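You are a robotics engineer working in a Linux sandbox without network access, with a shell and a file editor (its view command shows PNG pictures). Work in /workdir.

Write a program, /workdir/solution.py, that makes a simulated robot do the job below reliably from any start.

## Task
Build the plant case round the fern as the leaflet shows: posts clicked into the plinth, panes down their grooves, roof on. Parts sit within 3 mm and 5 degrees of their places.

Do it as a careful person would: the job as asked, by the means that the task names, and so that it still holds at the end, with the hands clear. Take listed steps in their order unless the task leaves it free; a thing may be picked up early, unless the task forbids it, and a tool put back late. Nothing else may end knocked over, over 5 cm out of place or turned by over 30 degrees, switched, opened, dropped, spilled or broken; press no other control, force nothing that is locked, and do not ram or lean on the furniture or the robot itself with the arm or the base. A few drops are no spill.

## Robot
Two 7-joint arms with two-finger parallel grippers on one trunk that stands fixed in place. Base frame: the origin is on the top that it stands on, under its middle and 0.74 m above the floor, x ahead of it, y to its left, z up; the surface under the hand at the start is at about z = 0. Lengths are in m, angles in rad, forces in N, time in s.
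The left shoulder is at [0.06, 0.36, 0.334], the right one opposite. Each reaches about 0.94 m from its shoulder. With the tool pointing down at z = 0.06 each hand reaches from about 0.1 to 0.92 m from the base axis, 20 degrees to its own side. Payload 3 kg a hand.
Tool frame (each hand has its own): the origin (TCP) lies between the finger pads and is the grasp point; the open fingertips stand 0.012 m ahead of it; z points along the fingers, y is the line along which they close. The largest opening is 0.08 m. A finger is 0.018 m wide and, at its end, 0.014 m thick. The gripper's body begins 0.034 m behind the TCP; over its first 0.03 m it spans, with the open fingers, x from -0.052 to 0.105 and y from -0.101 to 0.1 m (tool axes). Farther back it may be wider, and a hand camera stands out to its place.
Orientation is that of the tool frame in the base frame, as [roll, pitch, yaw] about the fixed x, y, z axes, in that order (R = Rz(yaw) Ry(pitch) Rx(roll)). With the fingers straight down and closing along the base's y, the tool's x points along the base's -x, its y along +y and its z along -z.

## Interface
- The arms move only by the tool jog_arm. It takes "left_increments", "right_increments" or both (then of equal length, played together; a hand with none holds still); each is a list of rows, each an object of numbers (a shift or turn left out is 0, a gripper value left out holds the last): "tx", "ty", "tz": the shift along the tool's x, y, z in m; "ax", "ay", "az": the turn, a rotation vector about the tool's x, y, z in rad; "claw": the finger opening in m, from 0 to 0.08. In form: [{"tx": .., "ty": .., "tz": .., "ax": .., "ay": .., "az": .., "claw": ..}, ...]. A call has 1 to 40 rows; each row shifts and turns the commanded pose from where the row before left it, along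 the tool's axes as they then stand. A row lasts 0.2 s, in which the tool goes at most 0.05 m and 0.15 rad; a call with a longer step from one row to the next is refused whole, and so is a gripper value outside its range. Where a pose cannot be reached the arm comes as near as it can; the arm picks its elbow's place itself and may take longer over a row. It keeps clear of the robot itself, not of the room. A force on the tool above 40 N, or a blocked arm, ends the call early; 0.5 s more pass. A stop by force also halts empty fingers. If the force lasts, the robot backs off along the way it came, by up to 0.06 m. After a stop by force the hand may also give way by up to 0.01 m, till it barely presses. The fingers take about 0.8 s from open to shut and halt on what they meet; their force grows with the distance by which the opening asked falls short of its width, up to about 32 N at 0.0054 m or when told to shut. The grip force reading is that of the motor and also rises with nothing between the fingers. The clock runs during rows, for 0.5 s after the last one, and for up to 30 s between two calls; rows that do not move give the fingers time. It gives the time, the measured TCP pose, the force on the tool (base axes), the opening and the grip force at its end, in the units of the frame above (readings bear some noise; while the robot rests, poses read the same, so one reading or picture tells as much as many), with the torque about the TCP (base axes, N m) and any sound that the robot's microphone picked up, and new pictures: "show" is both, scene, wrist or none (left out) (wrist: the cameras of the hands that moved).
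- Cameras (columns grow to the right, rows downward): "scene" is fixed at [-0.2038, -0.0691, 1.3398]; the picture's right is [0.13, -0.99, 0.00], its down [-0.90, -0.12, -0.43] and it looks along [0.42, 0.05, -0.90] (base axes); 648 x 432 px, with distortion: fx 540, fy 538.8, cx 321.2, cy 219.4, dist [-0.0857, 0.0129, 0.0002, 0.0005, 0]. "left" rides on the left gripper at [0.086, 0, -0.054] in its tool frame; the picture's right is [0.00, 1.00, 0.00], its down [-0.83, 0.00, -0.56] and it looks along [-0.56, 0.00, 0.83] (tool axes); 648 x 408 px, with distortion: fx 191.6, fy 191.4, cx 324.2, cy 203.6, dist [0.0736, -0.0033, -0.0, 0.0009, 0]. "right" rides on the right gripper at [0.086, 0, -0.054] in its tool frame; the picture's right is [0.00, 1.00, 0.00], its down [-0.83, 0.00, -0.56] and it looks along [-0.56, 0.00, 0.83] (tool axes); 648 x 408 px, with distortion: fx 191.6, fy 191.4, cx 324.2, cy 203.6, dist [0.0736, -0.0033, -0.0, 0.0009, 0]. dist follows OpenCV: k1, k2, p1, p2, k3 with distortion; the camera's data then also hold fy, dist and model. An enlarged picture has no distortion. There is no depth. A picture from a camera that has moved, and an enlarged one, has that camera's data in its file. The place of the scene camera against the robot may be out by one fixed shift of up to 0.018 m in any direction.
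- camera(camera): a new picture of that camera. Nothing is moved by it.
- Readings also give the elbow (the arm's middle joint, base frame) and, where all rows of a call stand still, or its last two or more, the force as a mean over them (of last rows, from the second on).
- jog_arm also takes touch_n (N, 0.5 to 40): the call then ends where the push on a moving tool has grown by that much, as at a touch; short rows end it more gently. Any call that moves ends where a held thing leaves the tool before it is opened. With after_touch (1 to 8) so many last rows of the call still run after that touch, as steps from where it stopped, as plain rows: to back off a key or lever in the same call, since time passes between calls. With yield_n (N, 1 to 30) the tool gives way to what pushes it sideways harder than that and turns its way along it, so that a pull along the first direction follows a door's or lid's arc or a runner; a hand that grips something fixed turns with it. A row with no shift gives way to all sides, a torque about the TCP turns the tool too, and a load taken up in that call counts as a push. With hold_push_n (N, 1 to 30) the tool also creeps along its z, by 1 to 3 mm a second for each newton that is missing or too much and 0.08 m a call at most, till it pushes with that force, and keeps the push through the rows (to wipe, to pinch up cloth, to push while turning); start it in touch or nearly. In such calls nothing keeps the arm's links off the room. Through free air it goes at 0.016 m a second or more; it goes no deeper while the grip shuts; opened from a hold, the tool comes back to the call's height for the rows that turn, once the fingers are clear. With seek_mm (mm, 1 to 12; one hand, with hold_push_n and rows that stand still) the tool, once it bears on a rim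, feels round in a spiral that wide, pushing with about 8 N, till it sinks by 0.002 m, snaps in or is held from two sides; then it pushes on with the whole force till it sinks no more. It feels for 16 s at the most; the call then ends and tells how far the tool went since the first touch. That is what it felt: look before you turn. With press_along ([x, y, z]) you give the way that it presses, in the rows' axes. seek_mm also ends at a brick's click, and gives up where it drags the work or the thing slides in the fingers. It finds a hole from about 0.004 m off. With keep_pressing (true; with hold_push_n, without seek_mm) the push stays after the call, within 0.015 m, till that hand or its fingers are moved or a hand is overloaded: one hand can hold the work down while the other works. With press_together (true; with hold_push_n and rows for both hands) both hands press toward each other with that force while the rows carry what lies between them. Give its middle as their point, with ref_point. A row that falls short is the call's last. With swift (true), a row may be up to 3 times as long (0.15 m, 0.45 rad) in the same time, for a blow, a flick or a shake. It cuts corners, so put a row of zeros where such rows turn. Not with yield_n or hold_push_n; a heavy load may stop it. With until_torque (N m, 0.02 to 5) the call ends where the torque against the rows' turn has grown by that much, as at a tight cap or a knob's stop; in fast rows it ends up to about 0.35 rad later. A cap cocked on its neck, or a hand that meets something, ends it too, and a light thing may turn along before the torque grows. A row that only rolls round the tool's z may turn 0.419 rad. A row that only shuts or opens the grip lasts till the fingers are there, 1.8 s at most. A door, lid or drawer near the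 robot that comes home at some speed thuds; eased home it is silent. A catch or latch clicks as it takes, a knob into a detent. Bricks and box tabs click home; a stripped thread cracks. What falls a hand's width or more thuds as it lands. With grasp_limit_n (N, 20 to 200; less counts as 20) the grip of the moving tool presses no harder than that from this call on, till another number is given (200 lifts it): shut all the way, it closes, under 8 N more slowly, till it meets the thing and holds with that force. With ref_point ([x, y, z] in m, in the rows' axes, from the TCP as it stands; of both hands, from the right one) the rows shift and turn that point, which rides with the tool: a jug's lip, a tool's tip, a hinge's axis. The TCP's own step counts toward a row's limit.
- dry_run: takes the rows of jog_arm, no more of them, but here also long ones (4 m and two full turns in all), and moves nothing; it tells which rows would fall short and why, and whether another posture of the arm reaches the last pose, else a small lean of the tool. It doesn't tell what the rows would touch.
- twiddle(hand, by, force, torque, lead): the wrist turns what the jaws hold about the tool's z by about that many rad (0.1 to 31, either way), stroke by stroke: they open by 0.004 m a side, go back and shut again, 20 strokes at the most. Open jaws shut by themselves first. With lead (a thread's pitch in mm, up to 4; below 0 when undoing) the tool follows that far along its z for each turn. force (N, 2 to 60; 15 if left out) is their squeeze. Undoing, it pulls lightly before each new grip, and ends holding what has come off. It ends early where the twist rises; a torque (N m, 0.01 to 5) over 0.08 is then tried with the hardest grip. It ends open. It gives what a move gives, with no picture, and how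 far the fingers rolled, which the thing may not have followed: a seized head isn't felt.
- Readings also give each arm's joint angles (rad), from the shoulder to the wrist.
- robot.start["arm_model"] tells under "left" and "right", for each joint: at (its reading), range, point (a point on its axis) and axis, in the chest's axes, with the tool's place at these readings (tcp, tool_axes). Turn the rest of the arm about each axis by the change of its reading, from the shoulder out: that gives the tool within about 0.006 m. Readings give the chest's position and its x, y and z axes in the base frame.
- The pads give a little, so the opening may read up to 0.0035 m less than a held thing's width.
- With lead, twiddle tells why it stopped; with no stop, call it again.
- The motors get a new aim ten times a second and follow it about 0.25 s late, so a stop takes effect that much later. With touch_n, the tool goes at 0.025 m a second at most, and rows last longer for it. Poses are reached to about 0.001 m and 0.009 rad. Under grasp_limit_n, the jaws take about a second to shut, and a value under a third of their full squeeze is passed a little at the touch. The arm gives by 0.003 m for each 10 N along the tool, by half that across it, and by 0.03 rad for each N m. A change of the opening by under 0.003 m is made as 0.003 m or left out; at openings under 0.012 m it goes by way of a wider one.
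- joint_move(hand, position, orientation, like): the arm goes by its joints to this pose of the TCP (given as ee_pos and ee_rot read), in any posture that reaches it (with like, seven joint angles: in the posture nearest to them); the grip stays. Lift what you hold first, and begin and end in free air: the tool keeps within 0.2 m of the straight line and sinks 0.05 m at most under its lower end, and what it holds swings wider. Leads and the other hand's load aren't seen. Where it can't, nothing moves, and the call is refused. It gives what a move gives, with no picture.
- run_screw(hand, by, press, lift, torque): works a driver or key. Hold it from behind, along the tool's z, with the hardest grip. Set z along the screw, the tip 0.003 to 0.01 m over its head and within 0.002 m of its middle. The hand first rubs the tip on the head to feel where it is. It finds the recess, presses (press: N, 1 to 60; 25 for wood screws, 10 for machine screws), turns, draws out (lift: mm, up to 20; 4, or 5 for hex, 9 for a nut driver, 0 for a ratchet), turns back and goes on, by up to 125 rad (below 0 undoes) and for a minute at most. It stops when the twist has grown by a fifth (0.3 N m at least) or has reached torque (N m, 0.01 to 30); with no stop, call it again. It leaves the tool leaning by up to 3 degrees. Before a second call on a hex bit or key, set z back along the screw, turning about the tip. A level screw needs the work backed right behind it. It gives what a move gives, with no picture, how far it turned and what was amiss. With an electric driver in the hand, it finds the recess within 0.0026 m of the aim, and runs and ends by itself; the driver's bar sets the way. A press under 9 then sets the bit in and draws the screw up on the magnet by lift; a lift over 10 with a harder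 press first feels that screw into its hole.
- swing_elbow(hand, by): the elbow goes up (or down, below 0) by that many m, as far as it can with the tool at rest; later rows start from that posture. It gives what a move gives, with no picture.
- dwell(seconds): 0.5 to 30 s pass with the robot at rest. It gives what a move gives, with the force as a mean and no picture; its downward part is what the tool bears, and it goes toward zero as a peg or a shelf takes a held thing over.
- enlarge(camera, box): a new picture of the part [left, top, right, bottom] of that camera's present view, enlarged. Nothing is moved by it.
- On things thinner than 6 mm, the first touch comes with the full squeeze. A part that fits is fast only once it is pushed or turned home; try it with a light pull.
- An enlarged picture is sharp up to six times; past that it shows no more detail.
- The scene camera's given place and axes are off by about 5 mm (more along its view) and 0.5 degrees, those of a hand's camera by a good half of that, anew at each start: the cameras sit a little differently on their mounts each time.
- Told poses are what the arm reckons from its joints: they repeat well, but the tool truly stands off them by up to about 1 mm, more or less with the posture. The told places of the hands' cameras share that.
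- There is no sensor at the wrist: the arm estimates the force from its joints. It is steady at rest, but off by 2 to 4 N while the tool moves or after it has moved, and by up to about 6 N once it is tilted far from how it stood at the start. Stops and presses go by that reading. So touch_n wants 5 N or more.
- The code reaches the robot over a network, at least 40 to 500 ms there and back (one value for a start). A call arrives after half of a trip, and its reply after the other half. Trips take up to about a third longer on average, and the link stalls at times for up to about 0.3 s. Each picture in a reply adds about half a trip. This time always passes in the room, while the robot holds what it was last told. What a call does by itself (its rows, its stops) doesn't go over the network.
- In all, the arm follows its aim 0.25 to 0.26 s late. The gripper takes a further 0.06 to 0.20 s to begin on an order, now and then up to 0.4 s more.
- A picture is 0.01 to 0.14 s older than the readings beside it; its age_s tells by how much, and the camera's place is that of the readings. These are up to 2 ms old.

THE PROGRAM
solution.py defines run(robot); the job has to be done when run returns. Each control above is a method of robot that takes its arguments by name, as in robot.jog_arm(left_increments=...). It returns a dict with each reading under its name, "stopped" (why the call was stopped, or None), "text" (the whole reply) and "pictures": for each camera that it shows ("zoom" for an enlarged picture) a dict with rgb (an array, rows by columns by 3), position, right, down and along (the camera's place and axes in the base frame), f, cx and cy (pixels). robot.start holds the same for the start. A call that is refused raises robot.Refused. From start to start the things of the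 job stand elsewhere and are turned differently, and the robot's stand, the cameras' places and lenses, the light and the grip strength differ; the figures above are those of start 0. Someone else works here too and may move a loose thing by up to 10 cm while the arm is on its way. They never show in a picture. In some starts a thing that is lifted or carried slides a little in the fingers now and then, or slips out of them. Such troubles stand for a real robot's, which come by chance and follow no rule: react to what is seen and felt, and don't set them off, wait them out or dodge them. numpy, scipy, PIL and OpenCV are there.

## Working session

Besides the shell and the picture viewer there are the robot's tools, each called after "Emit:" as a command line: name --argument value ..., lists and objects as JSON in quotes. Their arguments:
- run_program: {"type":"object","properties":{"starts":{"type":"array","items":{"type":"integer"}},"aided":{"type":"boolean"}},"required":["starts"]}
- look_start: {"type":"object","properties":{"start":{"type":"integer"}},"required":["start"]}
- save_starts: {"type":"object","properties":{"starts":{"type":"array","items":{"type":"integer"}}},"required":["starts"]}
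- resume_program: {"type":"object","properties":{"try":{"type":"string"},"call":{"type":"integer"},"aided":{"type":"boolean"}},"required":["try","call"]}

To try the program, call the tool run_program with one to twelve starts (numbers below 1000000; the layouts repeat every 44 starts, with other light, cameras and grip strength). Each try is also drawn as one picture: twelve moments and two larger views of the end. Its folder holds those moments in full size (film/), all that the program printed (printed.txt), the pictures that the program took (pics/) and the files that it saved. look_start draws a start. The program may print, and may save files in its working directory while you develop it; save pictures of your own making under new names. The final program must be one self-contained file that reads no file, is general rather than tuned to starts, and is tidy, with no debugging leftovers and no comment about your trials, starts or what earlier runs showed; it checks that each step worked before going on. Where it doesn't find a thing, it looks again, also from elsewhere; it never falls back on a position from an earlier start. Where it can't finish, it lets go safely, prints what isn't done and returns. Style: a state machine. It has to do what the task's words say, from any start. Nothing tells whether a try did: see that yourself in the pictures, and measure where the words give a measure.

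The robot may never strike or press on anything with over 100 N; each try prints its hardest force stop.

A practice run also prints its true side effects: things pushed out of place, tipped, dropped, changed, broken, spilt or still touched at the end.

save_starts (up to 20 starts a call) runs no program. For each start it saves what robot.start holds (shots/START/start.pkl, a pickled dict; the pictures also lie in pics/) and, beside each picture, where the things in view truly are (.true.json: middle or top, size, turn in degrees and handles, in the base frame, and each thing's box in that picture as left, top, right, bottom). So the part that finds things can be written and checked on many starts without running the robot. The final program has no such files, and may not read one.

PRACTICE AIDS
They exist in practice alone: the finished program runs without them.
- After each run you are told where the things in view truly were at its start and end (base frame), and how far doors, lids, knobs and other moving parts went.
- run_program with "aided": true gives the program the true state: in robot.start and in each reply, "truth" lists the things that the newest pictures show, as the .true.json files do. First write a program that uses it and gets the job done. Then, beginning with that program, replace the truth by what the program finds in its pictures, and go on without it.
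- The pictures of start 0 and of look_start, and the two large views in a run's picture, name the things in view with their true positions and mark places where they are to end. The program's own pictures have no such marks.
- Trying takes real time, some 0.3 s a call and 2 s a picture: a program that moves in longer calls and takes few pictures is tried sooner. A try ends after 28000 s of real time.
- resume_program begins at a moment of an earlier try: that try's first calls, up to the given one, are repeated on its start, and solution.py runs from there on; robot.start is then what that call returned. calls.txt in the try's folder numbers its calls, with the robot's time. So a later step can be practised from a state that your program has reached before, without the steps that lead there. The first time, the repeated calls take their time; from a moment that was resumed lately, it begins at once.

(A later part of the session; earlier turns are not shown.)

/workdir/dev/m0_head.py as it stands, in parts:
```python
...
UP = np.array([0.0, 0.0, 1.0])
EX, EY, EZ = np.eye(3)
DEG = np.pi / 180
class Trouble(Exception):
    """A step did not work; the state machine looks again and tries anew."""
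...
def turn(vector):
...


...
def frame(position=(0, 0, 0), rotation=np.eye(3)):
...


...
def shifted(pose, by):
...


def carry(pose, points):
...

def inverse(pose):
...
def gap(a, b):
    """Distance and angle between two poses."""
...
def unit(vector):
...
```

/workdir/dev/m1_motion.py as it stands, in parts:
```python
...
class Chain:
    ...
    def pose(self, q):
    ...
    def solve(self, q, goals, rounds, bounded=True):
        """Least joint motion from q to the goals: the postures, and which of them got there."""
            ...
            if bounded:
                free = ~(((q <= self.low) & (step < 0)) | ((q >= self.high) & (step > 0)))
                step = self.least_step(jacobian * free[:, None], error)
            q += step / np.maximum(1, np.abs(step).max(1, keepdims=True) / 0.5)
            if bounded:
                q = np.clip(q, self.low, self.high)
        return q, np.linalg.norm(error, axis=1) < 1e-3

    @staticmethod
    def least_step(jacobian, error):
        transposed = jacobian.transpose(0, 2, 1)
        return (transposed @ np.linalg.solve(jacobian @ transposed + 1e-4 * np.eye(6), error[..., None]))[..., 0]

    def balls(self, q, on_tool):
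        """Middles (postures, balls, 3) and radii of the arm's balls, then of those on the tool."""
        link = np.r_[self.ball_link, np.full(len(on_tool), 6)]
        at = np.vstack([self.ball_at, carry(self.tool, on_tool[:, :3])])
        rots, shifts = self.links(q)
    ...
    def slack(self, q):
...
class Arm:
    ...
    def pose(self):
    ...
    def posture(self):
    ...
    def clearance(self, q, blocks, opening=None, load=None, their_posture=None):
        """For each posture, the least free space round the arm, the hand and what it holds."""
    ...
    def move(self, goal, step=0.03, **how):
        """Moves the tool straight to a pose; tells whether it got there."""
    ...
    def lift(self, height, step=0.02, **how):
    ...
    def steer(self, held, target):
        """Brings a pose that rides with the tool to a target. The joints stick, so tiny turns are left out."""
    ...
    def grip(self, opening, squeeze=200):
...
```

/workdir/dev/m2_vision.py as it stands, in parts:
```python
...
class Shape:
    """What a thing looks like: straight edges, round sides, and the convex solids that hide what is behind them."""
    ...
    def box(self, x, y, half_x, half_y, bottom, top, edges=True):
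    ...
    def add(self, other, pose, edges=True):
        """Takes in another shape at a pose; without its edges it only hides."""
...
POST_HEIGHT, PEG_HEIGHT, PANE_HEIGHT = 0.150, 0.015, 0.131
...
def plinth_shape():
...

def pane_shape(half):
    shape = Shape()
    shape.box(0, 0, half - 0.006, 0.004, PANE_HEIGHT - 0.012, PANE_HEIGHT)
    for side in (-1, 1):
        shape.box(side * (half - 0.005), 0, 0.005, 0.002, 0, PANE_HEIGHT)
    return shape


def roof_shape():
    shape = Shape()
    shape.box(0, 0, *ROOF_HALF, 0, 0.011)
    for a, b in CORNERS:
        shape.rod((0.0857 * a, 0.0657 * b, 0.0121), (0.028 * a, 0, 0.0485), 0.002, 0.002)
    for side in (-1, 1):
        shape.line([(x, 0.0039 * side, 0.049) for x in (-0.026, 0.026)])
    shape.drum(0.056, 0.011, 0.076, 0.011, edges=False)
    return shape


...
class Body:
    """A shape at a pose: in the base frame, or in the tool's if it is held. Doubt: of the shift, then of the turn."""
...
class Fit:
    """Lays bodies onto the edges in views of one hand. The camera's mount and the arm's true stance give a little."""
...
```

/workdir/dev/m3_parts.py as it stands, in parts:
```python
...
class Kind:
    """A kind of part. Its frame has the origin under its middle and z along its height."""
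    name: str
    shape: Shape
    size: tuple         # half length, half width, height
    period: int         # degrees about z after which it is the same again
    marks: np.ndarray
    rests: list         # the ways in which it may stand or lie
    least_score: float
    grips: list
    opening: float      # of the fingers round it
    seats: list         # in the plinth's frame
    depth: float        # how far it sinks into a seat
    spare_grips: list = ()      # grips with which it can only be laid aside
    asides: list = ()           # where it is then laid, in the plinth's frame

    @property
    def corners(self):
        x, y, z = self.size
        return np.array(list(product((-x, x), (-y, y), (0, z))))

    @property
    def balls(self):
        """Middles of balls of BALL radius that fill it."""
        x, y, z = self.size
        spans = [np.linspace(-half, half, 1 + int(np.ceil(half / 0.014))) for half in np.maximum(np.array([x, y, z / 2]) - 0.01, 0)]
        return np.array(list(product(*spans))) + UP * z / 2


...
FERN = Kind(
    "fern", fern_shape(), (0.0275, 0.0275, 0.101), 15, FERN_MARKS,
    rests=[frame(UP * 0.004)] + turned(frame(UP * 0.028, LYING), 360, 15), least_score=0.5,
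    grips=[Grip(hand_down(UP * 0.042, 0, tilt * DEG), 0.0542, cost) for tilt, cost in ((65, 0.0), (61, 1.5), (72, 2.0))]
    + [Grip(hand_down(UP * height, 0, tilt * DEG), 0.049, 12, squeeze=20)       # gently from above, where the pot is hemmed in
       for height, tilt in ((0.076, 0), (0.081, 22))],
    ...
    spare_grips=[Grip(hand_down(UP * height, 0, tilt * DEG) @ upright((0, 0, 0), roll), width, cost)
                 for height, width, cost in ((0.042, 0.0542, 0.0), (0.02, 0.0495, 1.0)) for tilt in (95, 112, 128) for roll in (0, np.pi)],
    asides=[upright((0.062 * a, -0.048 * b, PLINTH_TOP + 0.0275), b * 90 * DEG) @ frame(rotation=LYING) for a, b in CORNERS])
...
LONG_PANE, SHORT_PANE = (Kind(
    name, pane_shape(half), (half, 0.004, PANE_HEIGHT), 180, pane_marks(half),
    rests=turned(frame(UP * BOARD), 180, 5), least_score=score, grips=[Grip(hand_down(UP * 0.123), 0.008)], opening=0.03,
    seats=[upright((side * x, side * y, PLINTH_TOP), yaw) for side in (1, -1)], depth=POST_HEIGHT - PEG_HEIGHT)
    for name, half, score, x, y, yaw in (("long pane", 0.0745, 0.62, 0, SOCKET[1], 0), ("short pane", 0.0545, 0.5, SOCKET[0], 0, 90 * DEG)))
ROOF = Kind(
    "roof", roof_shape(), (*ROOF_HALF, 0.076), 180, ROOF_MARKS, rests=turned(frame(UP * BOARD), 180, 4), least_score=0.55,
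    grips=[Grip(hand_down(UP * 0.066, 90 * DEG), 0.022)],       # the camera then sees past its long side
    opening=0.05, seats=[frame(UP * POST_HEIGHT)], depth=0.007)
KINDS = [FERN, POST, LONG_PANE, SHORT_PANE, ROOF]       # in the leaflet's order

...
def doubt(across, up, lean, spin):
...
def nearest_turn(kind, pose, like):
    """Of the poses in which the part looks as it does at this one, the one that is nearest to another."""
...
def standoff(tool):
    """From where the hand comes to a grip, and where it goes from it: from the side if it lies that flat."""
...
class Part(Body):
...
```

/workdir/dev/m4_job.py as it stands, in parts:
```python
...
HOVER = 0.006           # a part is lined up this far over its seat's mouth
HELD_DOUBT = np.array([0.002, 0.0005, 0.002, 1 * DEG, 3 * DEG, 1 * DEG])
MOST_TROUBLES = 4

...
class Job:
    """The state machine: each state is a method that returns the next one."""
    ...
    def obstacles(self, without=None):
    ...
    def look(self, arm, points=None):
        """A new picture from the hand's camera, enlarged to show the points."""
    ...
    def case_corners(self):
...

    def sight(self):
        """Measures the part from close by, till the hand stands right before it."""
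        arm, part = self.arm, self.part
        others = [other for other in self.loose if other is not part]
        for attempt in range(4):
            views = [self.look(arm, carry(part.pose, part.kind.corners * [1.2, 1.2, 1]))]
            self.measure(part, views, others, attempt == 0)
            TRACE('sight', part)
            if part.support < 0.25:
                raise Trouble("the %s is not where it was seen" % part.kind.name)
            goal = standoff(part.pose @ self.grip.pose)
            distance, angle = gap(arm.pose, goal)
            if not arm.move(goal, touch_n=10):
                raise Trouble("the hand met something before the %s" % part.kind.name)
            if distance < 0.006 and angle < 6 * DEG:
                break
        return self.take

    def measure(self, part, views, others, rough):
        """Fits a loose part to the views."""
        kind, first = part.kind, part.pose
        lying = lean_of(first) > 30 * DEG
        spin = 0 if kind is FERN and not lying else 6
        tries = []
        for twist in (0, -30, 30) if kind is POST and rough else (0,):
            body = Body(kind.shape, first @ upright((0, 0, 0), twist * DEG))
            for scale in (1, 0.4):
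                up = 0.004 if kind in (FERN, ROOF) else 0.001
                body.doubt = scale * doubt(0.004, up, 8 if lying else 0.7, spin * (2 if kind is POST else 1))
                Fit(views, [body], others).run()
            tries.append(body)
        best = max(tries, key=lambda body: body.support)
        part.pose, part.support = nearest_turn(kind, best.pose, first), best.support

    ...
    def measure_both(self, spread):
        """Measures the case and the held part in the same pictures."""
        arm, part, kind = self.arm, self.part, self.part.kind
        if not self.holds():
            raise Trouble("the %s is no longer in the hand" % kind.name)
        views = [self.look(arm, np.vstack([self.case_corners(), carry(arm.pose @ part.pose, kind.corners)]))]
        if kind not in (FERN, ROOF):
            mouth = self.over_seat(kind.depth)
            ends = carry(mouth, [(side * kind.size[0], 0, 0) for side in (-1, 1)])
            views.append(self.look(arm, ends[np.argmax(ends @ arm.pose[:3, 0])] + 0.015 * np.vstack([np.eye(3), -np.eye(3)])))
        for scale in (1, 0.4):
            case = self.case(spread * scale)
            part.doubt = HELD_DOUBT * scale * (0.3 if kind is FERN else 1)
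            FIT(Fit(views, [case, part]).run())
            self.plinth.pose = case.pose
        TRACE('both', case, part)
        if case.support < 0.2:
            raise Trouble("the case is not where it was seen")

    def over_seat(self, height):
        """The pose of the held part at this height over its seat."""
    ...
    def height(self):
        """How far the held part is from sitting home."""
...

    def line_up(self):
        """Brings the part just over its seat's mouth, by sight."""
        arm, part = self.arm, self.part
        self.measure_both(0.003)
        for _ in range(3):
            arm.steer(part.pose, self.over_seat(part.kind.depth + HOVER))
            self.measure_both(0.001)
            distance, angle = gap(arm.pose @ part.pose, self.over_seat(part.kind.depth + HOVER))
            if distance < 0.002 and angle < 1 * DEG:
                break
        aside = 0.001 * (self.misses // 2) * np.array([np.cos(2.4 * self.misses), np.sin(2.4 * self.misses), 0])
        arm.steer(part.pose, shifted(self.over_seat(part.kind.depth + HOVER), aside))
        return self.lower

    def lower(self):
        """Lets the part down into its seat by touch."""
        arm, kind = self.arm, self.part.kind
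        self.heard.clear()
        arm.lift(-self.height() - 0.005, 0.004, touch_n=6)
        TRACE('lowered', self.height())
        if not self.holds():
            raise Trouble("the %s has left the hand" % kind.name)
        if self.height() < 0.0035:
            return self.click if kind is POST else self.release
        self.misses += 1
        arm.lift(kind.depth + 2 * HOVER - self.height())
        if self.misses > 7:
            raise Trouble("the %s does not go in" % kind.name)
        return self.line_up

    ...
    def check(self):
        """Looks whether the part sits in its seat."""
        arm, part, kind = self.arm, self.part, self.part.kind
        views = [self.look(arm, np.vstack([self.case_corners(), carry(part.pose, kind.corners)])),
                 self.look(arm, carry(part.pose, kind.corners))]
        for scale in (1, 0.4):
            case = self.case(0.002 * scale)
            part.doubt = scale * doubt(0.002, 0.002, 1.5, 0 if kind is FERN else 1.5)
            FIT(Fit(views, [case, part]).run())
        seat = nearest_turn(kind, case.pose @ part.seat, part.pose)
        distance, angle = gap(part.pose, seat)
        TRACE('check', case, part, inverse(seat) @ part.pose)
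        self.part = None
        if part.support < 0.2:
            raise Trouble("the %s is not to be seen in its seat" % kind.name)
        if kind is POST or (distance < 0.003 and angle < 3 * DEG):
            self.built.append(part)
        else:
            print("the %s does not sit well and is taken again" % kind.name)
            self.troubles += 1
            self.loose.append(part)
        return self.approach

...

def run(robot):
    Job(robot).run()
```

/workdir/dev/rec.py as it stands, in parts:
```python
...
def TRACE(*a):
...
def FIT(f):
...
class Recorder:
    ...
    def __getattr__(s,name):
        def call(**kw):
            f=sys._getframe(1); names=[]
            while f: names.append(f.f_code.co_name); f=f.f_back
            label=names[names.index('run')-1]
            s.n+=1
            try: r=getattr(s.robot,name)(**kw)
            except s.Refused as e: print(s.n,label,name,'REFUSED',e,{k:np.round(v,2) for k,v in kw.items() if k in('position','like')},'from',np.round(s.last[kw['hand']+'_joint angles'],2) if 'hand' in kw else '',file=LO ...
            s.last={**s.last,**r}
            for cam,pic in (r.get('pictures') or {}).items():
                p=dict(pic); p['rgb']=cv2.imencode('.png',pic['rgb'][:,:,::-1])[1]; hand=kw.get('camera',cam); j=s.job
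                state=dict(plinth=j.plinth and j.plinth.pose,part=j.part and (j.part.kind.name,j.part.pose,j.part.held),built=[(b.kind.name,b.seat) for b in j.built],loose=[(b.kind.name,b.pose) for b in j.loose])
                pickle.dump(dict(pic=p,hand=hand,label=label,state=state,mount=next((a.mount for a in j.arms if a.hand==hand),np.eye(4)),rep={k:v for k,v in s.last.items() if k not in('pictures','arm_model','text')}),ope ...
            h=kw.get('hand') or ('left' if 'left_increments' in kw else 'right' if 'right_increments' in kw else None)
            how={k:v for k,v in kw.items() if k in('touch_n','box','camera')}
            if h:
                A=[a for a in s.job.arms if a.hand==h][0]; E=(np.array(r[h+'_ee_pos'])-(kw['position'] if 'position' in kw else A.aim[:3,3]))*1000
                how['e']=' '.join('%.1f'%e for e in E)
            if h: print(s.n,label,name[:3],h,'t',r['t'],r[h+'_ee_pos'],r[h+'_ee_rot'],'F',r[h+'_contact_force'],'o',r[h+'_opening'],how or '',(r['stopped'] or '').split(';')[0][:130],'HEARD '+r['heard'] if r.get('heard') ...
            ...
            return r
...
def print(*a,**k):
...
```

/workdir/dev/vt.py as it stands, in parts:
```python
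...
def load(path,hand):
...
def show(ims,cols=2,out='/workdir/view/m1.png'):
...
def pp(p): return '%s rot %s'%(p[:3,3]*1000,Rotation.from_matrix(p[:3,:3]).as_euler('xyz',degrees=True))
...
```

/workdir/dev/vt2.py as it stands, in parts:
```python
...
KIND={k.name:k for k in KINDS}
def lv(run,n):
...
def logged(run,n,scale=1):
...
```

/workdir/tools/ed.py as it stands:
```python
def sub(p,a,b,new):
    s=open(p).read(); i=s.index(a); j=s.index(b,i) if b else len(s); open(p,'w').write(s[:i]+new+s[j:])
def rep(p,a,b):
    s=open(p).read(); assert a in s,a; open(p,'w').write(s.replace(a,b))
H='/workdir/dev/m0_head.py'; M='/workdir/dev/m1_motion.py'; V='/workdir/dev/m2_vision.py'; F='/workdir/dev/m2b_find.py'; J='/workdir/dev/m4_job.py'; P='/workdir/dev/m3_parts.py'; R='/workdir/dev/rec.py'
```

```bash
cd /workdir && python3 - <<'E'
exec(open('tools/ed.py').read())
rep(P,"for tilt in (95, 112, 128) for roll","for tilt in (100, 128) for roll")
E
cat dev/t_pane.py; cat tools/ov.py; python3 tools/lg.py 017_start37 152 185 -a | cut -c1-230
```

```text
exec(open('/workdir/dev/vt2.py').read())
P=dict(end=0.0,fw=.011,ft=.002,ftop=.131,rb=.006,rt=.004,rtop=.131,rh=.012,bot=0.0)
def pshape(p,half):
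    s=Shape(); h=half-p['end']; s.box(0,0,half-p['rb'],p['rt'],p['rtop']-p['rh'],p['rtop'])
    for side in(-1,1): s.box(side*(h-p['fw']/2),0,p['fw']/2,p['ft'],p['bot'],p['ftop'])
    return s
sets=[]
def add(V):
    T=[t for n in('long pane','short pane') for t in things(V).get(n,[]) if t['foot_top_z'][0]<.012]
    sets.append((V,[(.0745 if t['name'][0]=='l' else .0545,tpose(t,.009)) for t in T]))
add([lv('017_start37',159)])
for run in ('014_start5','014_start26','014_start41'): add([v for v in loadcal(run) if v.hand=='right' and v.label=='close'])
def L(nm,h):
    v=load('runs/012_start37/'+nm,h); v.arm.mount=MOUNTS['013_start37',h]; return v
add([L('pane1_az','right'),L('pane1_b','right')])
def run(p,verbose=False):
    tot=0; ims=[]
    for k,(V,B) in enumerate(sets):
        bs=[Body(pshape(p,h),pose.copy(),np.array([.0006,.0006,.0001,.008,.008,.004])) for h,pose in B]; f=Fit(V,bs).run(); tot+=sum(b.support*b.seen for b in bs)
        if verbose:
            print([(np.round((b.pose[:3,3]-q[:3,3])*1000,1).tolist(),round(b.support,2)) for b,(h,q) in zip(bs,B)])
            if k==0: ims.append(overlay(f,V[0],3)[90:700,850:1900])
            if k==4: ims.append(overlay(f,V[1],4)[0:610,900:1950])
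    if verbose: show(ims,1)
    return tot
if __name__=='__main__':
    tune(P,run,step=0.0007,sweeps=2,names=['fw','end','rb','rh','rtop','ftop'])
    tune(P,run,step=0.0002,sweeps=1,names=['ft','rt'])
    run(P,True)
#!/usr/bin/env python3
# ov.py RUN n n ... (or RUN:n) -> view/m1.png with logged fit overlay
exec(open('/workdir/dev/vt2.py').read())
run=None; ims=[]
for a in sys.argv[1:]:
    if '_' in a: run=a
    else: ims.append(logged(run,int(a)))
show(ims,2)
152 release jog left t 224.4 [0.3289, -0.0573, 0.2136] [-3.14, -0.773, -2.934] F [-0.5, -1.1, 2.3] o 0.0399 {'e': '-0.1 -0.1 0.4'} 
153 check enlarge {'camera': 'left', 'box': [288, 216, 592, 408]} 
154 check enlarge {'camera': 'left', 'box': [271, 227, 379, 295]} 
154 # check <case [395.4 17.8 -0.1] rot [-0.23 0. 11.81] sup 0.63/53> <post [330.4 -57.3 7.5] rot [-0.17 -0.4 11.8] sup 0.63/50> [1. -0.3 0.4] rot [0.06 -0.41 -0.01] 
154 truth slate plinth [0.397, 0.018, 0.015] yaw 12.0 tilt 0 mine-true [-1.6 -0.1 -0.1] yaw 11.8 tilt 0.2 
154 truth corner post [0.331, -0.057, 0.082] yaw -78.0 tilt 0 mine-true [-1.2 -0.2 0.5] yaw 11.8 tilt 0.4 
154 # plan long pane right 2.6377 [0. 0. 123.] rot [180. 0. 180.] 
155 approach joi left t 228.2 [0.5057, 0.1115, 0.4959] [-2.92, -0.033, -3.135] F [-1.2, -1.8, 2.5] o 0.0399 {'e': '-0.1 0.1 -0.5'} 
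156 approach joi left t 229.7 [0.3911, 0.3607, 0.7923] [-3.14, 0.644, 3.138] F [-2.7, 1.2, 0.4] o 0.0399 {'e': '-1.2 0.4 -0.3'} 
157 approach joi right t 233.3 [0.4857, -0.3265, 0.2015] [-3.14, -0.002, -1.574] F [-1.4, 0.6, 0.0] o 0.0399 {'e': '-0.3 0.5 -0.5'} 
158 approach jog right t 234.2 [0.4858, -0.3265, 0.2015] [-3.14, -0.002, -1.574] F [-1.5, 0.6, 0.0] o 0.0299 {'e': '-0.2 0.5 -0.5'} 
159 sight enlarge {'camera': 'right', 'box': [153, 59, 516, 288]} 
159 # sight <long pane [485.2 -326.9 8.1] rot [0.49 0.17 89.84] sup 0.55/0> 
159 truth long pane [0.489, -0.325, 0.075] yaw -90.0 tilt 1 mine-true [-3.2 -1.7 -1.4] yaw 89.8 tilt 0.5 
160 sight jog right t 235.3 [0.486, -0.3265, 0.2015] [3.135, -0.004, -1.574] F [-0.3, 0.4, 0.6] o 0.0299 {'touch_n': 10, 'e': '-0.3 0.0 0.4'} 
161 take jog right t 238.7 [0.4867, -0.3266, 0.1302] [3.135, -0.004, -1.574] F [-0.7, -0.6, 1.9] o 0.0299 {'touch_n': 8, 'e': '0.4 -0.1 -0.9'} 
162 take jog right t 239.8 [0.487, -0.3266, 0.1304] [3.14, -0.004, -1.572] F [0.7, -1.0, 1.8] o 0.008 {'e': '0.7 -0.1 -0.7'} 
163 take jog right t 241.4 [0.4856, -0.3267, 0.1808] [3.135, -0.003, -1.574] F [-2.7, -1.3, -0.4] o 0.008 {'e': '-0.7 -0.2 -0.3'} 
164 carry_over joi right t 243.7 [0.4034, 0.0202, 0.3582] [-3.093, -0.124, -0.328] F [-1.7, 1.0, -2.1] o 0.008 {'e': '0.7 -1.0 -0.0'} 
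165 carry_over joi right t 245.9 [0.3828, 0.077, 0.3098] [-3.141, 0.003, 0.206] F [-1.1, 0.6, -0.3] o 0.008 {'e': '-0.5 0.2 -0.3'} 
166 line_up enlarge {'camera': 'right', 'box': [127, 41, 648, 369]} 
167 line_up enlarge {'camera': 'right', 'box': [277, 53, 385, 121]} 
167 # both <case [396.3 16.6 0.3] rot [-0.14 -0.1 11.7] sup 0.45/105> <long pane held [-2.9 -0.1 123.3] rot [179.38 0.11 179.94] sup 0.46/31> 
167 truth slate plinth [0.397, 0.018, 0.015] yaw 12.0 tilt 0 mine-true [-0.8 -1.4 0.3] yaw 11.7 tilt 0.2 
167 truth long pane [0.381, 0.077, 0.254] yaw 12.0 tilt 1 mine-true [-1. -1.2 -2.] yaw -168.1 tilt 0.7 
168 line_up jog right t 247.8 [0.3857, 0.0786, 0.2863] [3.128, -0.007, 0.204] F [-1.2, -0.1, 1.5] o 0.008 {'e': '-0.1 0.6 -0.2'} 
169 line_up jog right t 248.5 [0.3856, 0.0772, 0.2863] [3.129, -0.007, 0.204] F [-1.7, 0.8, 1.0] o 0.008 {'e': '-0.2 -0.2 -0.2'} 
170 line_up enlarge {'camera': 'right', 'box': [132, 46, 648, 370]} 
171 line_up enlarge {'camera': 'right', 'box': [276, 60, 384, 128]} 
171 # both <case [396.5 16.5 0.4] rot [-0.17 -0.16 11.72] sup 0.46/114> <long pane held [-3.3 0.3 124.8] rot [179.47 0.03 179.83] sup 0.51/31> 
171 truth slate plinth [0.397, 0.018, 0.015] yaw 12.0 tilt 0 mine-true [-0.6 -1.4 0.4] yaw 11.7 tilt 0.2 
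171 truth long pane [0.384, 0.077, 0.23] yaw 12.0 tilt 0 mine-true [-0.9 -2. -3.] yaw -168.1 tilt 0.4 
172 line_up jog right t 250.5 [0.3868, 0.0774, 0.2879] [3.128, -0.007, 0.204] F [-1.3, 0.1, 1.0] o 0.008 {'e': '0.6 -0.2 -0.1'} 
173 lower jog right t 258.4 [0.3868, 0.0783, 0.1435] [3.128, -0.005, 0.206] F [0.3, -2.7, 0.6] o 0.008 {'touch_n': 6, 'e': '0.6 0.7 1.4'} 
173 # lowered -0.0035 
174 release jog right t 259.4 [0.3865, 0.0793, 0.1434] [3.128, -0.005, 0.206] F [-0.7, 0.4, -0.3] o 0.0299 {'e': '0.3 1.7 1.3'} 
175 release jog right t 260.8 [0.3861, 0.0791, 0.2133] [3.128, -0.005, 0.208] F [-2.0, 0.4, 0.0] o 0.0299 {'e': '-0.1 1.5 1.2'} 
176 check enlarge {'camera': 'right', 'box': [230, 32, 648, 295]} 
177 check enlarge {'camera': 'right', 'box': [177, 81, 491, 279]} 
177 # check <case [396.4 16.6 0.3] rot [-0.14 -0.1 11.7] sup 0.51/166> <long pane [382.3 75.2 19.2] rot [-0.13 -0.14 -168.56] sup 0.44/35> [1.8 -0.2 -3.] rot [-0.27 -0.24 -0.25] 
177 truth slate plinth [0.397, 0.018, 0.015] yaw 12.0 tilt 0 mine-true [-0.6 -1.4 0.3] yaw 11.7 tilt 0.2 
177 truth long pane [0.385, 0.077, 0.088] yaw 12.0 tilt 0 mine-true [-2.5 -1.9 -3.3] yaw -168.6 tilt 0.2 
177!! the long pane does not sit well and is taken again 
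177 # plan long pane right 2.5566 [0. 0. 123.] rot [180. 0. 180.] 
178 approach joi right t 263.0 [0.3828, 0.0755, 0.2118] [-3.138, 0.004, 0.197] F [-1.3, 1.2, 0.7] o 0.0299 {'e': '0.1 0.5 -0.4'} 
179 approach jog right t 263.8 [0.3828, 0.0756, 0.2118] [-3.138, 0.004, 0.197] F [-1.3, 1.1, 1.0] o 0.0299 {'e': '0.1 0.6 -0.4'} 
180 sight enlarge {'camera': 'right', 'box': [155, 60, 516, 288]} 
180 # sight <long pane [375. 75.3 19.7] rot [0.19 -0.16 -170.61] sup 0.34/35> 
180 truth long pane [0.385, 0.077, 0.088] yaw 12.0 tilt 0 mine-true [-9.8 -1.4 -2.8] yaw -170.6 tilt 0.3 
181 sight jog right t 264.9 [0.3751, 0.076, 0.2121] [3.14, 0.002, 0.164] F [0.0, 0.6, 0.3] o 0.0299 {'touch_n': 10, 'e': '-0.2 0.2 -0.6'} 
182 sight enlarge {'camera': 'right', 'box': [154, 60, 516, 288]} 
182 # sight <long pane [367.5 74.3 20.1] rot [0. -0.26 -170.74] sup 0.36/35> 
182 truth long pane [0.385, 0.077, 0.088] yaw 12.0 tilt 0 mine-true [-17.2 -2.6 -2.4] yaw -170.7 tilt 0.3 
183 sight jog right t 266.1 [0.368, 0.074, 0.2129] [3.14, 0.003, 0.164] F [-2.3, -0.4, 0.0] o 0.0299 {'touch_n': 10, 'e': '-0.1 -0.4 -0.2'} 
184 sight enlarge {'camera': 'right', 'box': [153, 60, 515, 288]} 
184 # sight <long pane [367.6 76. 20.] rot [-0.96 -0.28 -171.46] sup 0.37/35> 
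184 truth long pane [0.385, 0.077, 0.088] yaw 12.0 tilt 0 mine-true [-16.9 -2. -2.5] yaw -171.5 tilt 1.0 
185 sight jog right t 267.2 [0.3689, 0.0743, 0.213] [-3.129, 0.005, 0.15] F [-2.1, -0.8, 0.1] o 0.0299 {'touch_n': 10, 'e': '0.4 0.2 0.0'} 
```

```bash
cd /workdir && python3 tools/ov.py 017_start37 159 166 167 170 176 177
```

```text
(no output)
```

View /workdir/view/m1.png

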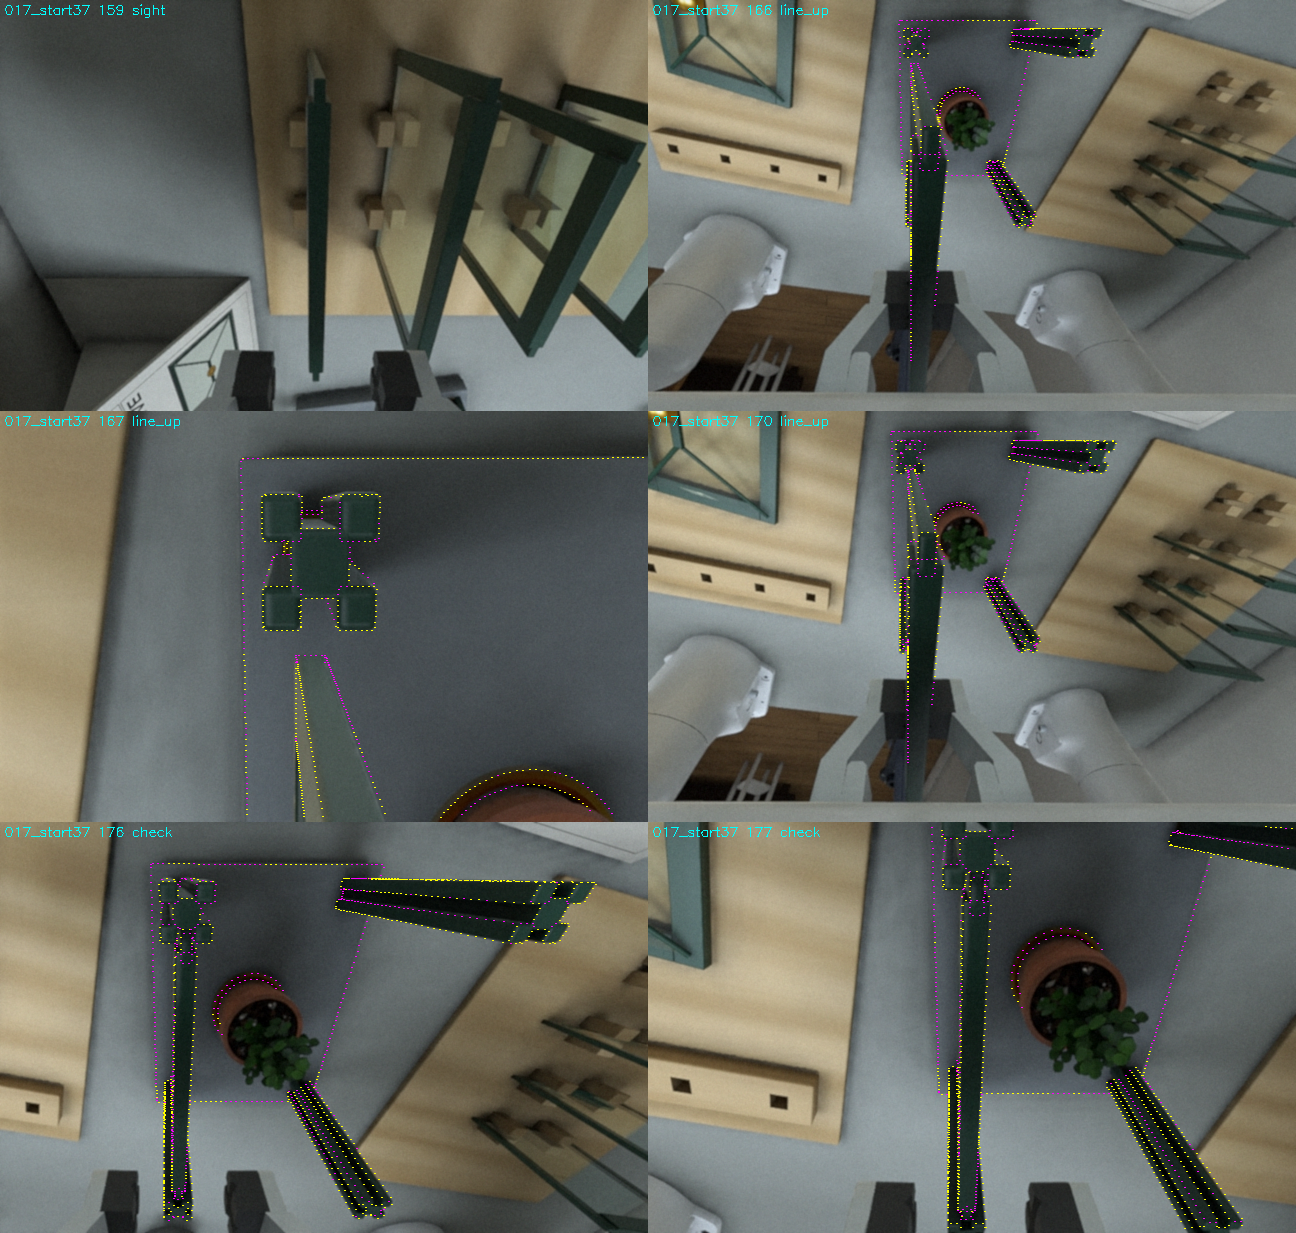

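```bash
cd /workdir && python3 - <<'E'
exec(open('tools/ed.py').read())
sub(V,"def pane_shape(half):","\n\ndef roof_shape",'''def pane_shape(half):
    shape = Shape()
    shape.box(0, 0, half - 0.0073, 0.0039, 0.1175, 0.1301)
    for side in (-1, 1):
        shape.box(side * (half - 0.0041), 0, 0.0038, 0.0017, 0, 0.1304)
    return shape
''')
E
cat > /tmp/t.py <<'E'
exec(open('/workdir/dev/vt2.py').read())
exec(open('/workdir/dev/m4_job.py').read())
run='017_start37'
def mk(st):
    sh=plinth_shape()
    for n,s in st['built']: sh.add(KIND[n].shape,s,edges=n=='post')
    return sh
for ns in ((166,167),(170,171),(176,177)):
    V=[lv(run,n) for n in ns]; st=V[0].state
    for dx,dz,dp in ((0,0,0),(.003,0,0),(-.003,0.002,0),(0,0,3),(0.002,-.002,-3)):
        part=Part(KIND[st['part'][0]],st['part'][1]@frame([dx,0,dz])@frame(EZ*.123,turn(EY*dp*DEG))@frame(-EZ*.123)); part.held=st['part'][2]; P=st['plinth']
        for sc in (1,.4):
            case=Body(mk(st),P,doubt(.002*sc,.0005,.1,1*sc)); part.doubt=HELD_DOUBT*sc if part.held else sc*doubt(.002,.002,1.5,1.5)
            f=Fit(V,[case,part]).run(); P=case.pose
        W=V[0].tool@part.pose if part.held else part.pose
        print(ns,pp(inverse(P)@W),'%.2f %.2f'%(case.support,part.support))
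E
python3 /tmp/t.py
```

```text
(166, 167) [ -3.42  61.92 188.09] rot [  -0.95   -0.42 -179.76] 0.45 0.46
(166, 167) [ -3.45  61.92 187.75] rot [  -0.95   -0.39 -179.76] 0.45 0.46
(166, 167) [ -3.31  61.87 189.41] rot [  -0.9    -0.56 -179.73] 0.45 0.43
(166, 167) [ -3.42  61.92 188.03] rot [  -0.95   -0.42 -179.76] 0.45 0.46
(166, 167) [ -3.48  61.93 186.9 ] rot [  -0.97   -0.3  -179.77] 0.45 0.45
(170, 171) [  1.93  59.69 163.41] rot [  -0.11    0.78 -179.63] 0.46 0.46
(170, 171) [  0.43  59.7  162.73] rot [  -0.11    0.36 -179.78] 0.45 0.44
(170, 171) [  2.03  59.68 165.01] rot [  -0.05    0.61 -179.61] 0.46 0.45
(170, 171) [  1.93  59.69 163.37] rot [  -0.1     0.81 -179.64] 0.46 0.46
(170, 171) [ -3.51  59.67 162.26] rot [  -0.13   -1.1  -179.92] 0.45 0.44
(176, 177) [-2.15 60.62 20.87] rot [ -0.42  -1.14 179.7 ] 0.51 0.48
(176, 177) [-3.66 60.3  19.95] rot [ -0.31  -1.52 179.67] 0.51 0.48
(176, 177) [ 0.51 60.41 22.35] rot [ -0.28  -0.12 179.73] 0.51 0.49
(176, 177) [ 1.22 60.45 22.61] rot [ -0.29   0.19 179.75] 0.51 0.49
(176, 177) [-7.85 60.34 17.81] rot [ -0.4   -2.99 179.6 ] 0.51 0.47
```

```bash
cd /workdir && cat > /tmp/t.py <<'E'
exec(open('/workdir/dev/vt2.py').read())
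a=logged('017_start37',171,2); v=lv('017_start37',171); b=cv2.resize(v.rgb[:,:,::-1].astype(np.uint8),None,fx=2,fy=2,interpolation=cv2.INTER_CUBIC)
e=cv2.resize((np.linalg.norm(v.edginess,axis=2)*255).astype(np.uint8),None,fx=2,fy=2); e=np.dstack([e]*3)
v2=lv('017_start37',170); c=cv2.resize(v2.rgb[:,:,::-1].astype(np.uint8),None,fx=4,fy=4,interpolation=cv2.INTER_CUBIC)
print(v.grain,v2.grain,v.rgb[270,315],v.rgb[230,315],v.rgb[280,380])
show([a[100:800,400:900],b[100:800,400:900],e[100:800,400:900],c[100:800,850:1350]],4)
E
python3 /tmp/t.py
```

```text
2.6441927 3.9716787 [86. 90. 78.] [62. 75. 71.] [72. 77. 80.]
```

View /workdir/view/m1.png

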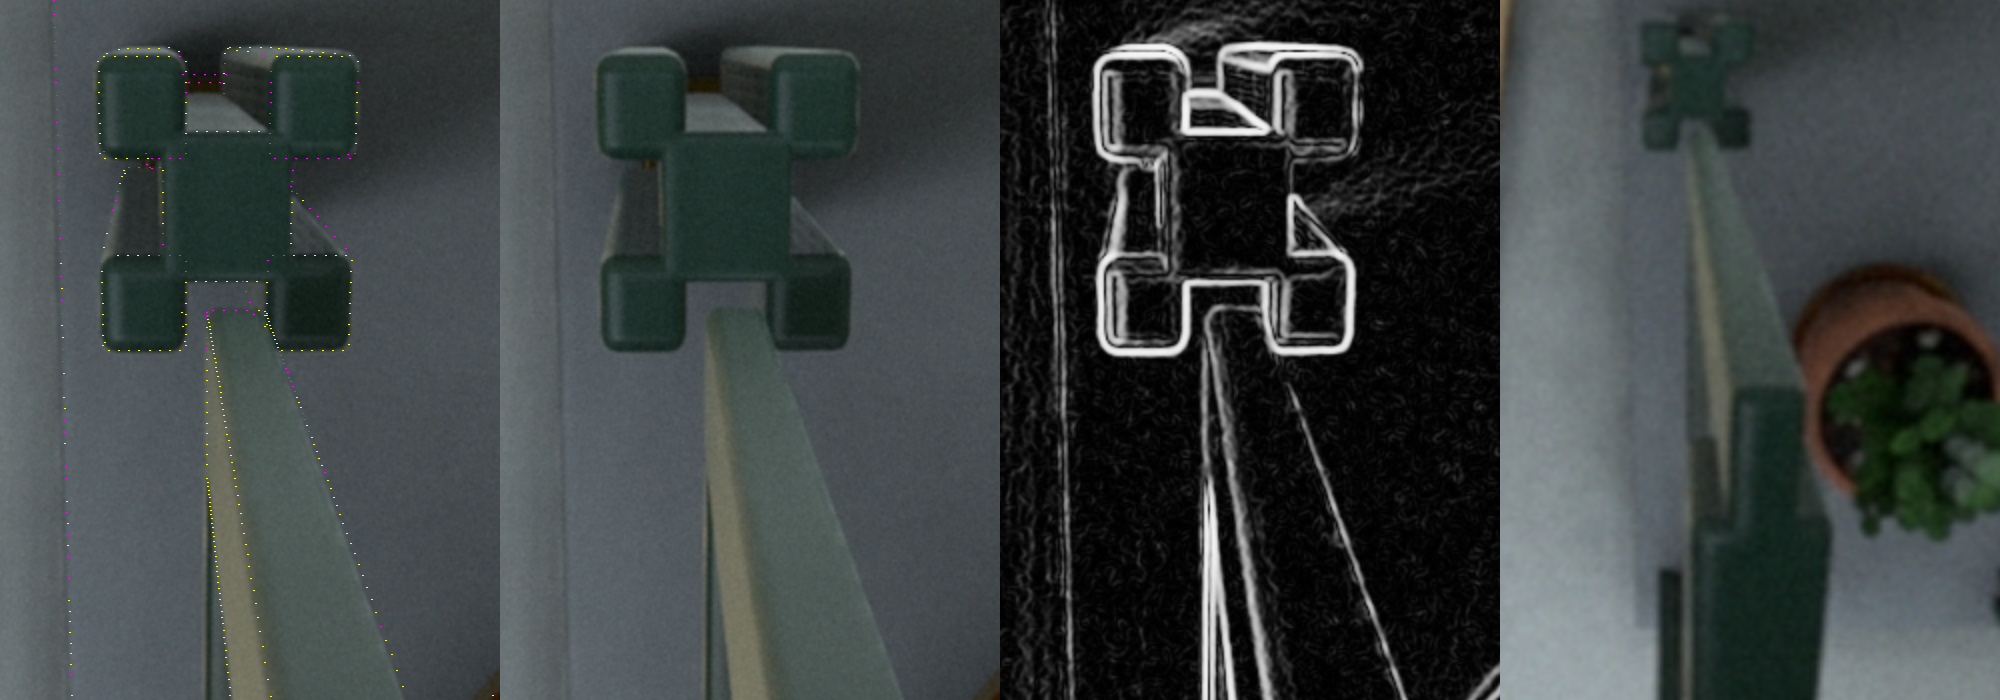

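```bash
cd /workdir && python3 - <<'E'
exec(open('tools/ed.py').read())
rep(P,"    spare_grips: list = ()  ","    vantage: tuple = (0.0, 0.006)       # how far back from a seat's mouth, and how far over it, both are seen well\n    spare_grips: list = ()  ")
rep(P,"depth=POST_HEIGHT - PEG_HEIGHT)\n","depth=POST_HEIGHT - PEG_HEIGHT,\n    vantage=(0.009, 0.015))\n")
rep(P,"seats=[frame(UP * POST_HEIGHT)], depth=0.007)","seats=[frame(UP * POST_HEIGHT)], depth=0.007, vantage=(0.035, 0.015))")
rep(P,"KINDS = [FERN","PANES = (LONG_PANE, SHORT_PANE)\nKINDS = [FERN")
rep(M,"    @staticmethod\n    def outward(y):",'''    def room_at(self, goal, blocks):
        """The free space round the arm once the tool has moved straight to a pose nearby."""
        q, good = self.chain.solve(self.posture[None], goal[None], 8, bounded=False)
        return self.clearance(q, blocks)[0] if good[0] and self.chain.slack(q).min() > 0 else -1.0

    @staticmethod
    def outward(y):''')
sub(J,"    def sight(self):","    def measure(self",'''    def sight(self):
        """Measures the part from close by, till the hand stands right before it."""
        arm, part = self.arm, self.part
        others = [other for other in self.loose if other is not part]
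        aslant = self.look_aslant() if part.kind in PANES else []
        for attempt in range(4):
            views = aslant + [self.look(arm, carry(part.pose, part.kind.corners * [1.2, 1.2, 1]))]
            self.measure(part, views, others, attempt == 0)
            TRACE('sight', part)
            if part.support < 0.25:
                raise Trouble("the %s is not where it was seen" % part.kind.name)
            goal = standoff(part.pose @ self.grip.pose)
            distance, angle = gap(arm.pose, goal)
            if not arm.move(goal, touch_n=10):
                raise Trouble("the hand met something before the %s" % part.kind.name)
            if distance < 0.006 and angle < 6 * DEG:
                break
        return self.take

    def look_aslant(self):
        """A view from beside a pane, which from above shows only its edge."""
        arm, start = self.arm, self.arm.aim
        goals = [start @ frame([0, side * 0.05, -0.02]) for side in (-1, 1)]
        arm.move(max(goals, key=lambda goal: arm.room_at(goal, self.obstacles())))
        view = self.look(arm, carry(self.part.pose, self.part.kind.corners * [1.2, 1.2, 1]))
        arm.move(start)
        return [view]

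''')
rep(J,"                Fit(views, [body], others).run()","                FIT(Fit(views, [body], others).run())")
sub(J,"        if kind not in (FERN, ROOF):\n            mouth","        for scale in (1, 0.4):\n            case = self.case(spread",'''        if kind not in (FERN, ROOF):
            ends = [(side * kind.size[0], 0, 0) for side in (-1, 1)]
            ends = np.array([carry(pose, ends) for pose in (self.over_seat(kind.depth), arm.pose @ part.pose)])
            near = ends[:, np.argmax(ends[0] @ arm.pose[:3, 0])]
            views.append(self.look(arm, np.vstack([near + 0.015 * way for way in np.vstack([np.eye(3), -np.eye(3)])])))
''')
sub(J,"    def line_up(self):","    def lower(self",'''    def line_up(self):
        """Brings the part just over its seat's mouth, by sight."""
        arm, part = self.arm, self.part
        back, above = part.kind.vantage
        away = -back * unit(arm.pose[:3, 0] * [1, 1, 0])
        self.measure_both(0.003)
        for _ in range(3):
            arm.steer(part.pose, shifted(self.over_seat(part.kind.depth + above), away))
            self.measure_both(0.001)
            distance, angle = gap(arm.pose @ part.pose, shifted(self.over_seat(part.kind.depth + above), away))
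            if distance < 0.002 and angle < 1 * DEG:
                break
        aside = 0.001 * (self.misses // 2) * np.array([np.cos(2.4 * self.misses), np.sin(2.4 * self.misses), 0])
        arm.steer(part.pose, shifted(self.over_seat(part.kind.depth + HOVER), aside))
        return self.lower

''')
rep(J,"        arm.lift(kind.depth + 2 * HOVER - self.height())\n","        arm.lift(kind.depth + 3 * HOVER - self.height())\n")
sub(J,"        views = [self.look(arm, np.vstack([self.case_corners(), carry(part.pose, kind.corners)])),","        seat = nearest_turn(kind, case.pose",'''        part.pose = nearest_turn(kind, self.plinth.pose @ part.seat, part.pose)
        views = [self.look(arm, np.vstack([self.case_corners(), carry(part.pose, kind.corners)])),
                 self.look(arm, carry(part.pose, kind.corners))]
        for scale in (1, 0.4):
            case = self.case(0.002 * scale)
            part.doubt = scale * doubt(0.001, 0.002, 0.4, 0 if kind is FERN else 0.7)
            FIT(Fit(views, [case, part]).run())
            self.plinth.pose = case.pose
''')
rep(J,"MOST_TROUBLES = 4","MOST_TROUBLES = 3")
sub(R,"def run(robot):",None,'''RESUME=None
def snapshot(j):
    ix=lambda L,x:[k for k,y in enumerate(L) if y is x][0]
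    pickle.dump(dict(start=j.robot.start,plinth=j.plinth.pose,room=j.room,loose=[(ix(KINDS,p.kind),p.pose) for p in j.loose],built=[(ix(KINDS,p.kind),ix(p.kind.seats,p.seat),p.pose) for p in j.built],
        arms=[(a.mount,a.aim) for a in j.arms],n=j.robot.n,arm=j.arm and ix(j.arms,j.arm),last={k:v for k,v in j.robot.last.items() if k!='pictures'}) | dict(start=None),open('s%03d.pkl'%j.robot.n,'wb'))
_ap=Job.approach
def approach(j): snapshot(j); return _ap(j)
Job.approach=approach
def run(robot):
    r=Recorder(robot)
    if RESUME:
        S=pickle.load(open('/workdir/runs/%s/s%03d.pkl'%RESUME,'rb')); r.start=pickle.load(open('/workdir/runs/%s/start.pkl'%RESUME[0],'rb')); r.last={**S['last'],**r.last}; r.n=S['n']
    pickle.dump(r.start,open('start.pkl','wb'))
    j=Job(r); r.job=j
    if RESUME:
        j.reply={**j.reply,**r.last}; j.plinth=Body(plinth_shape(),S['plinth']); j.room=S['room']; j.loose=[Part(KINDS[k],p) for k,p in S['loose']]; j.calibrated=list(j.arms)
        for k,s,p in S['built']: b=Part(KINDS[k],p); b.seat=KINDS[k].seats[s]; j.built.append(b)
        for a,(m,aim) in zip(j.arms,S['arms']): a.mount,a.aim=m,aim
        j.arm=None if S['arm'] is None else j.arms[S['arm']]; j.begin=j.approach
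    j.run(); print('t',r.last['t'],'calls',r.n,'cpu %.0f'%time.process_time())
''')
rep(R,"label=names[names.index('run')-1]","label=names[names.index('run')-1]")
E
cat > build.sh <<'E'
#!/bin/bash
# build.sh dev [RUN CALL] -> solution.py with recorder (resuming from a snapshot) ; build.sh final -> tidy
cd /workdir
if [ "$1" = final ]; then
  cat dev/m0_head.py dev/m1_motion.py dev/m2_vision.py dev/m2b_find.py dev/m3_parts.py dev/m4_job.py | python3 tools/strip.py > solution.py
else
  cat dev/m0_head.py dev/m1_motion.py dev/m2_vision.py dev/m2b_find.py dev/m3_parts.py dev/m4_job.py dev/rec.py > solution.py
  [ -n "$2" ] && echo "RESUME=('$2',$3)" >> solution.py
fi
python3 -m py_compile solution.py && wc -l solution.py
E
./build.sh dev
```

```text
1520 solution.py
```

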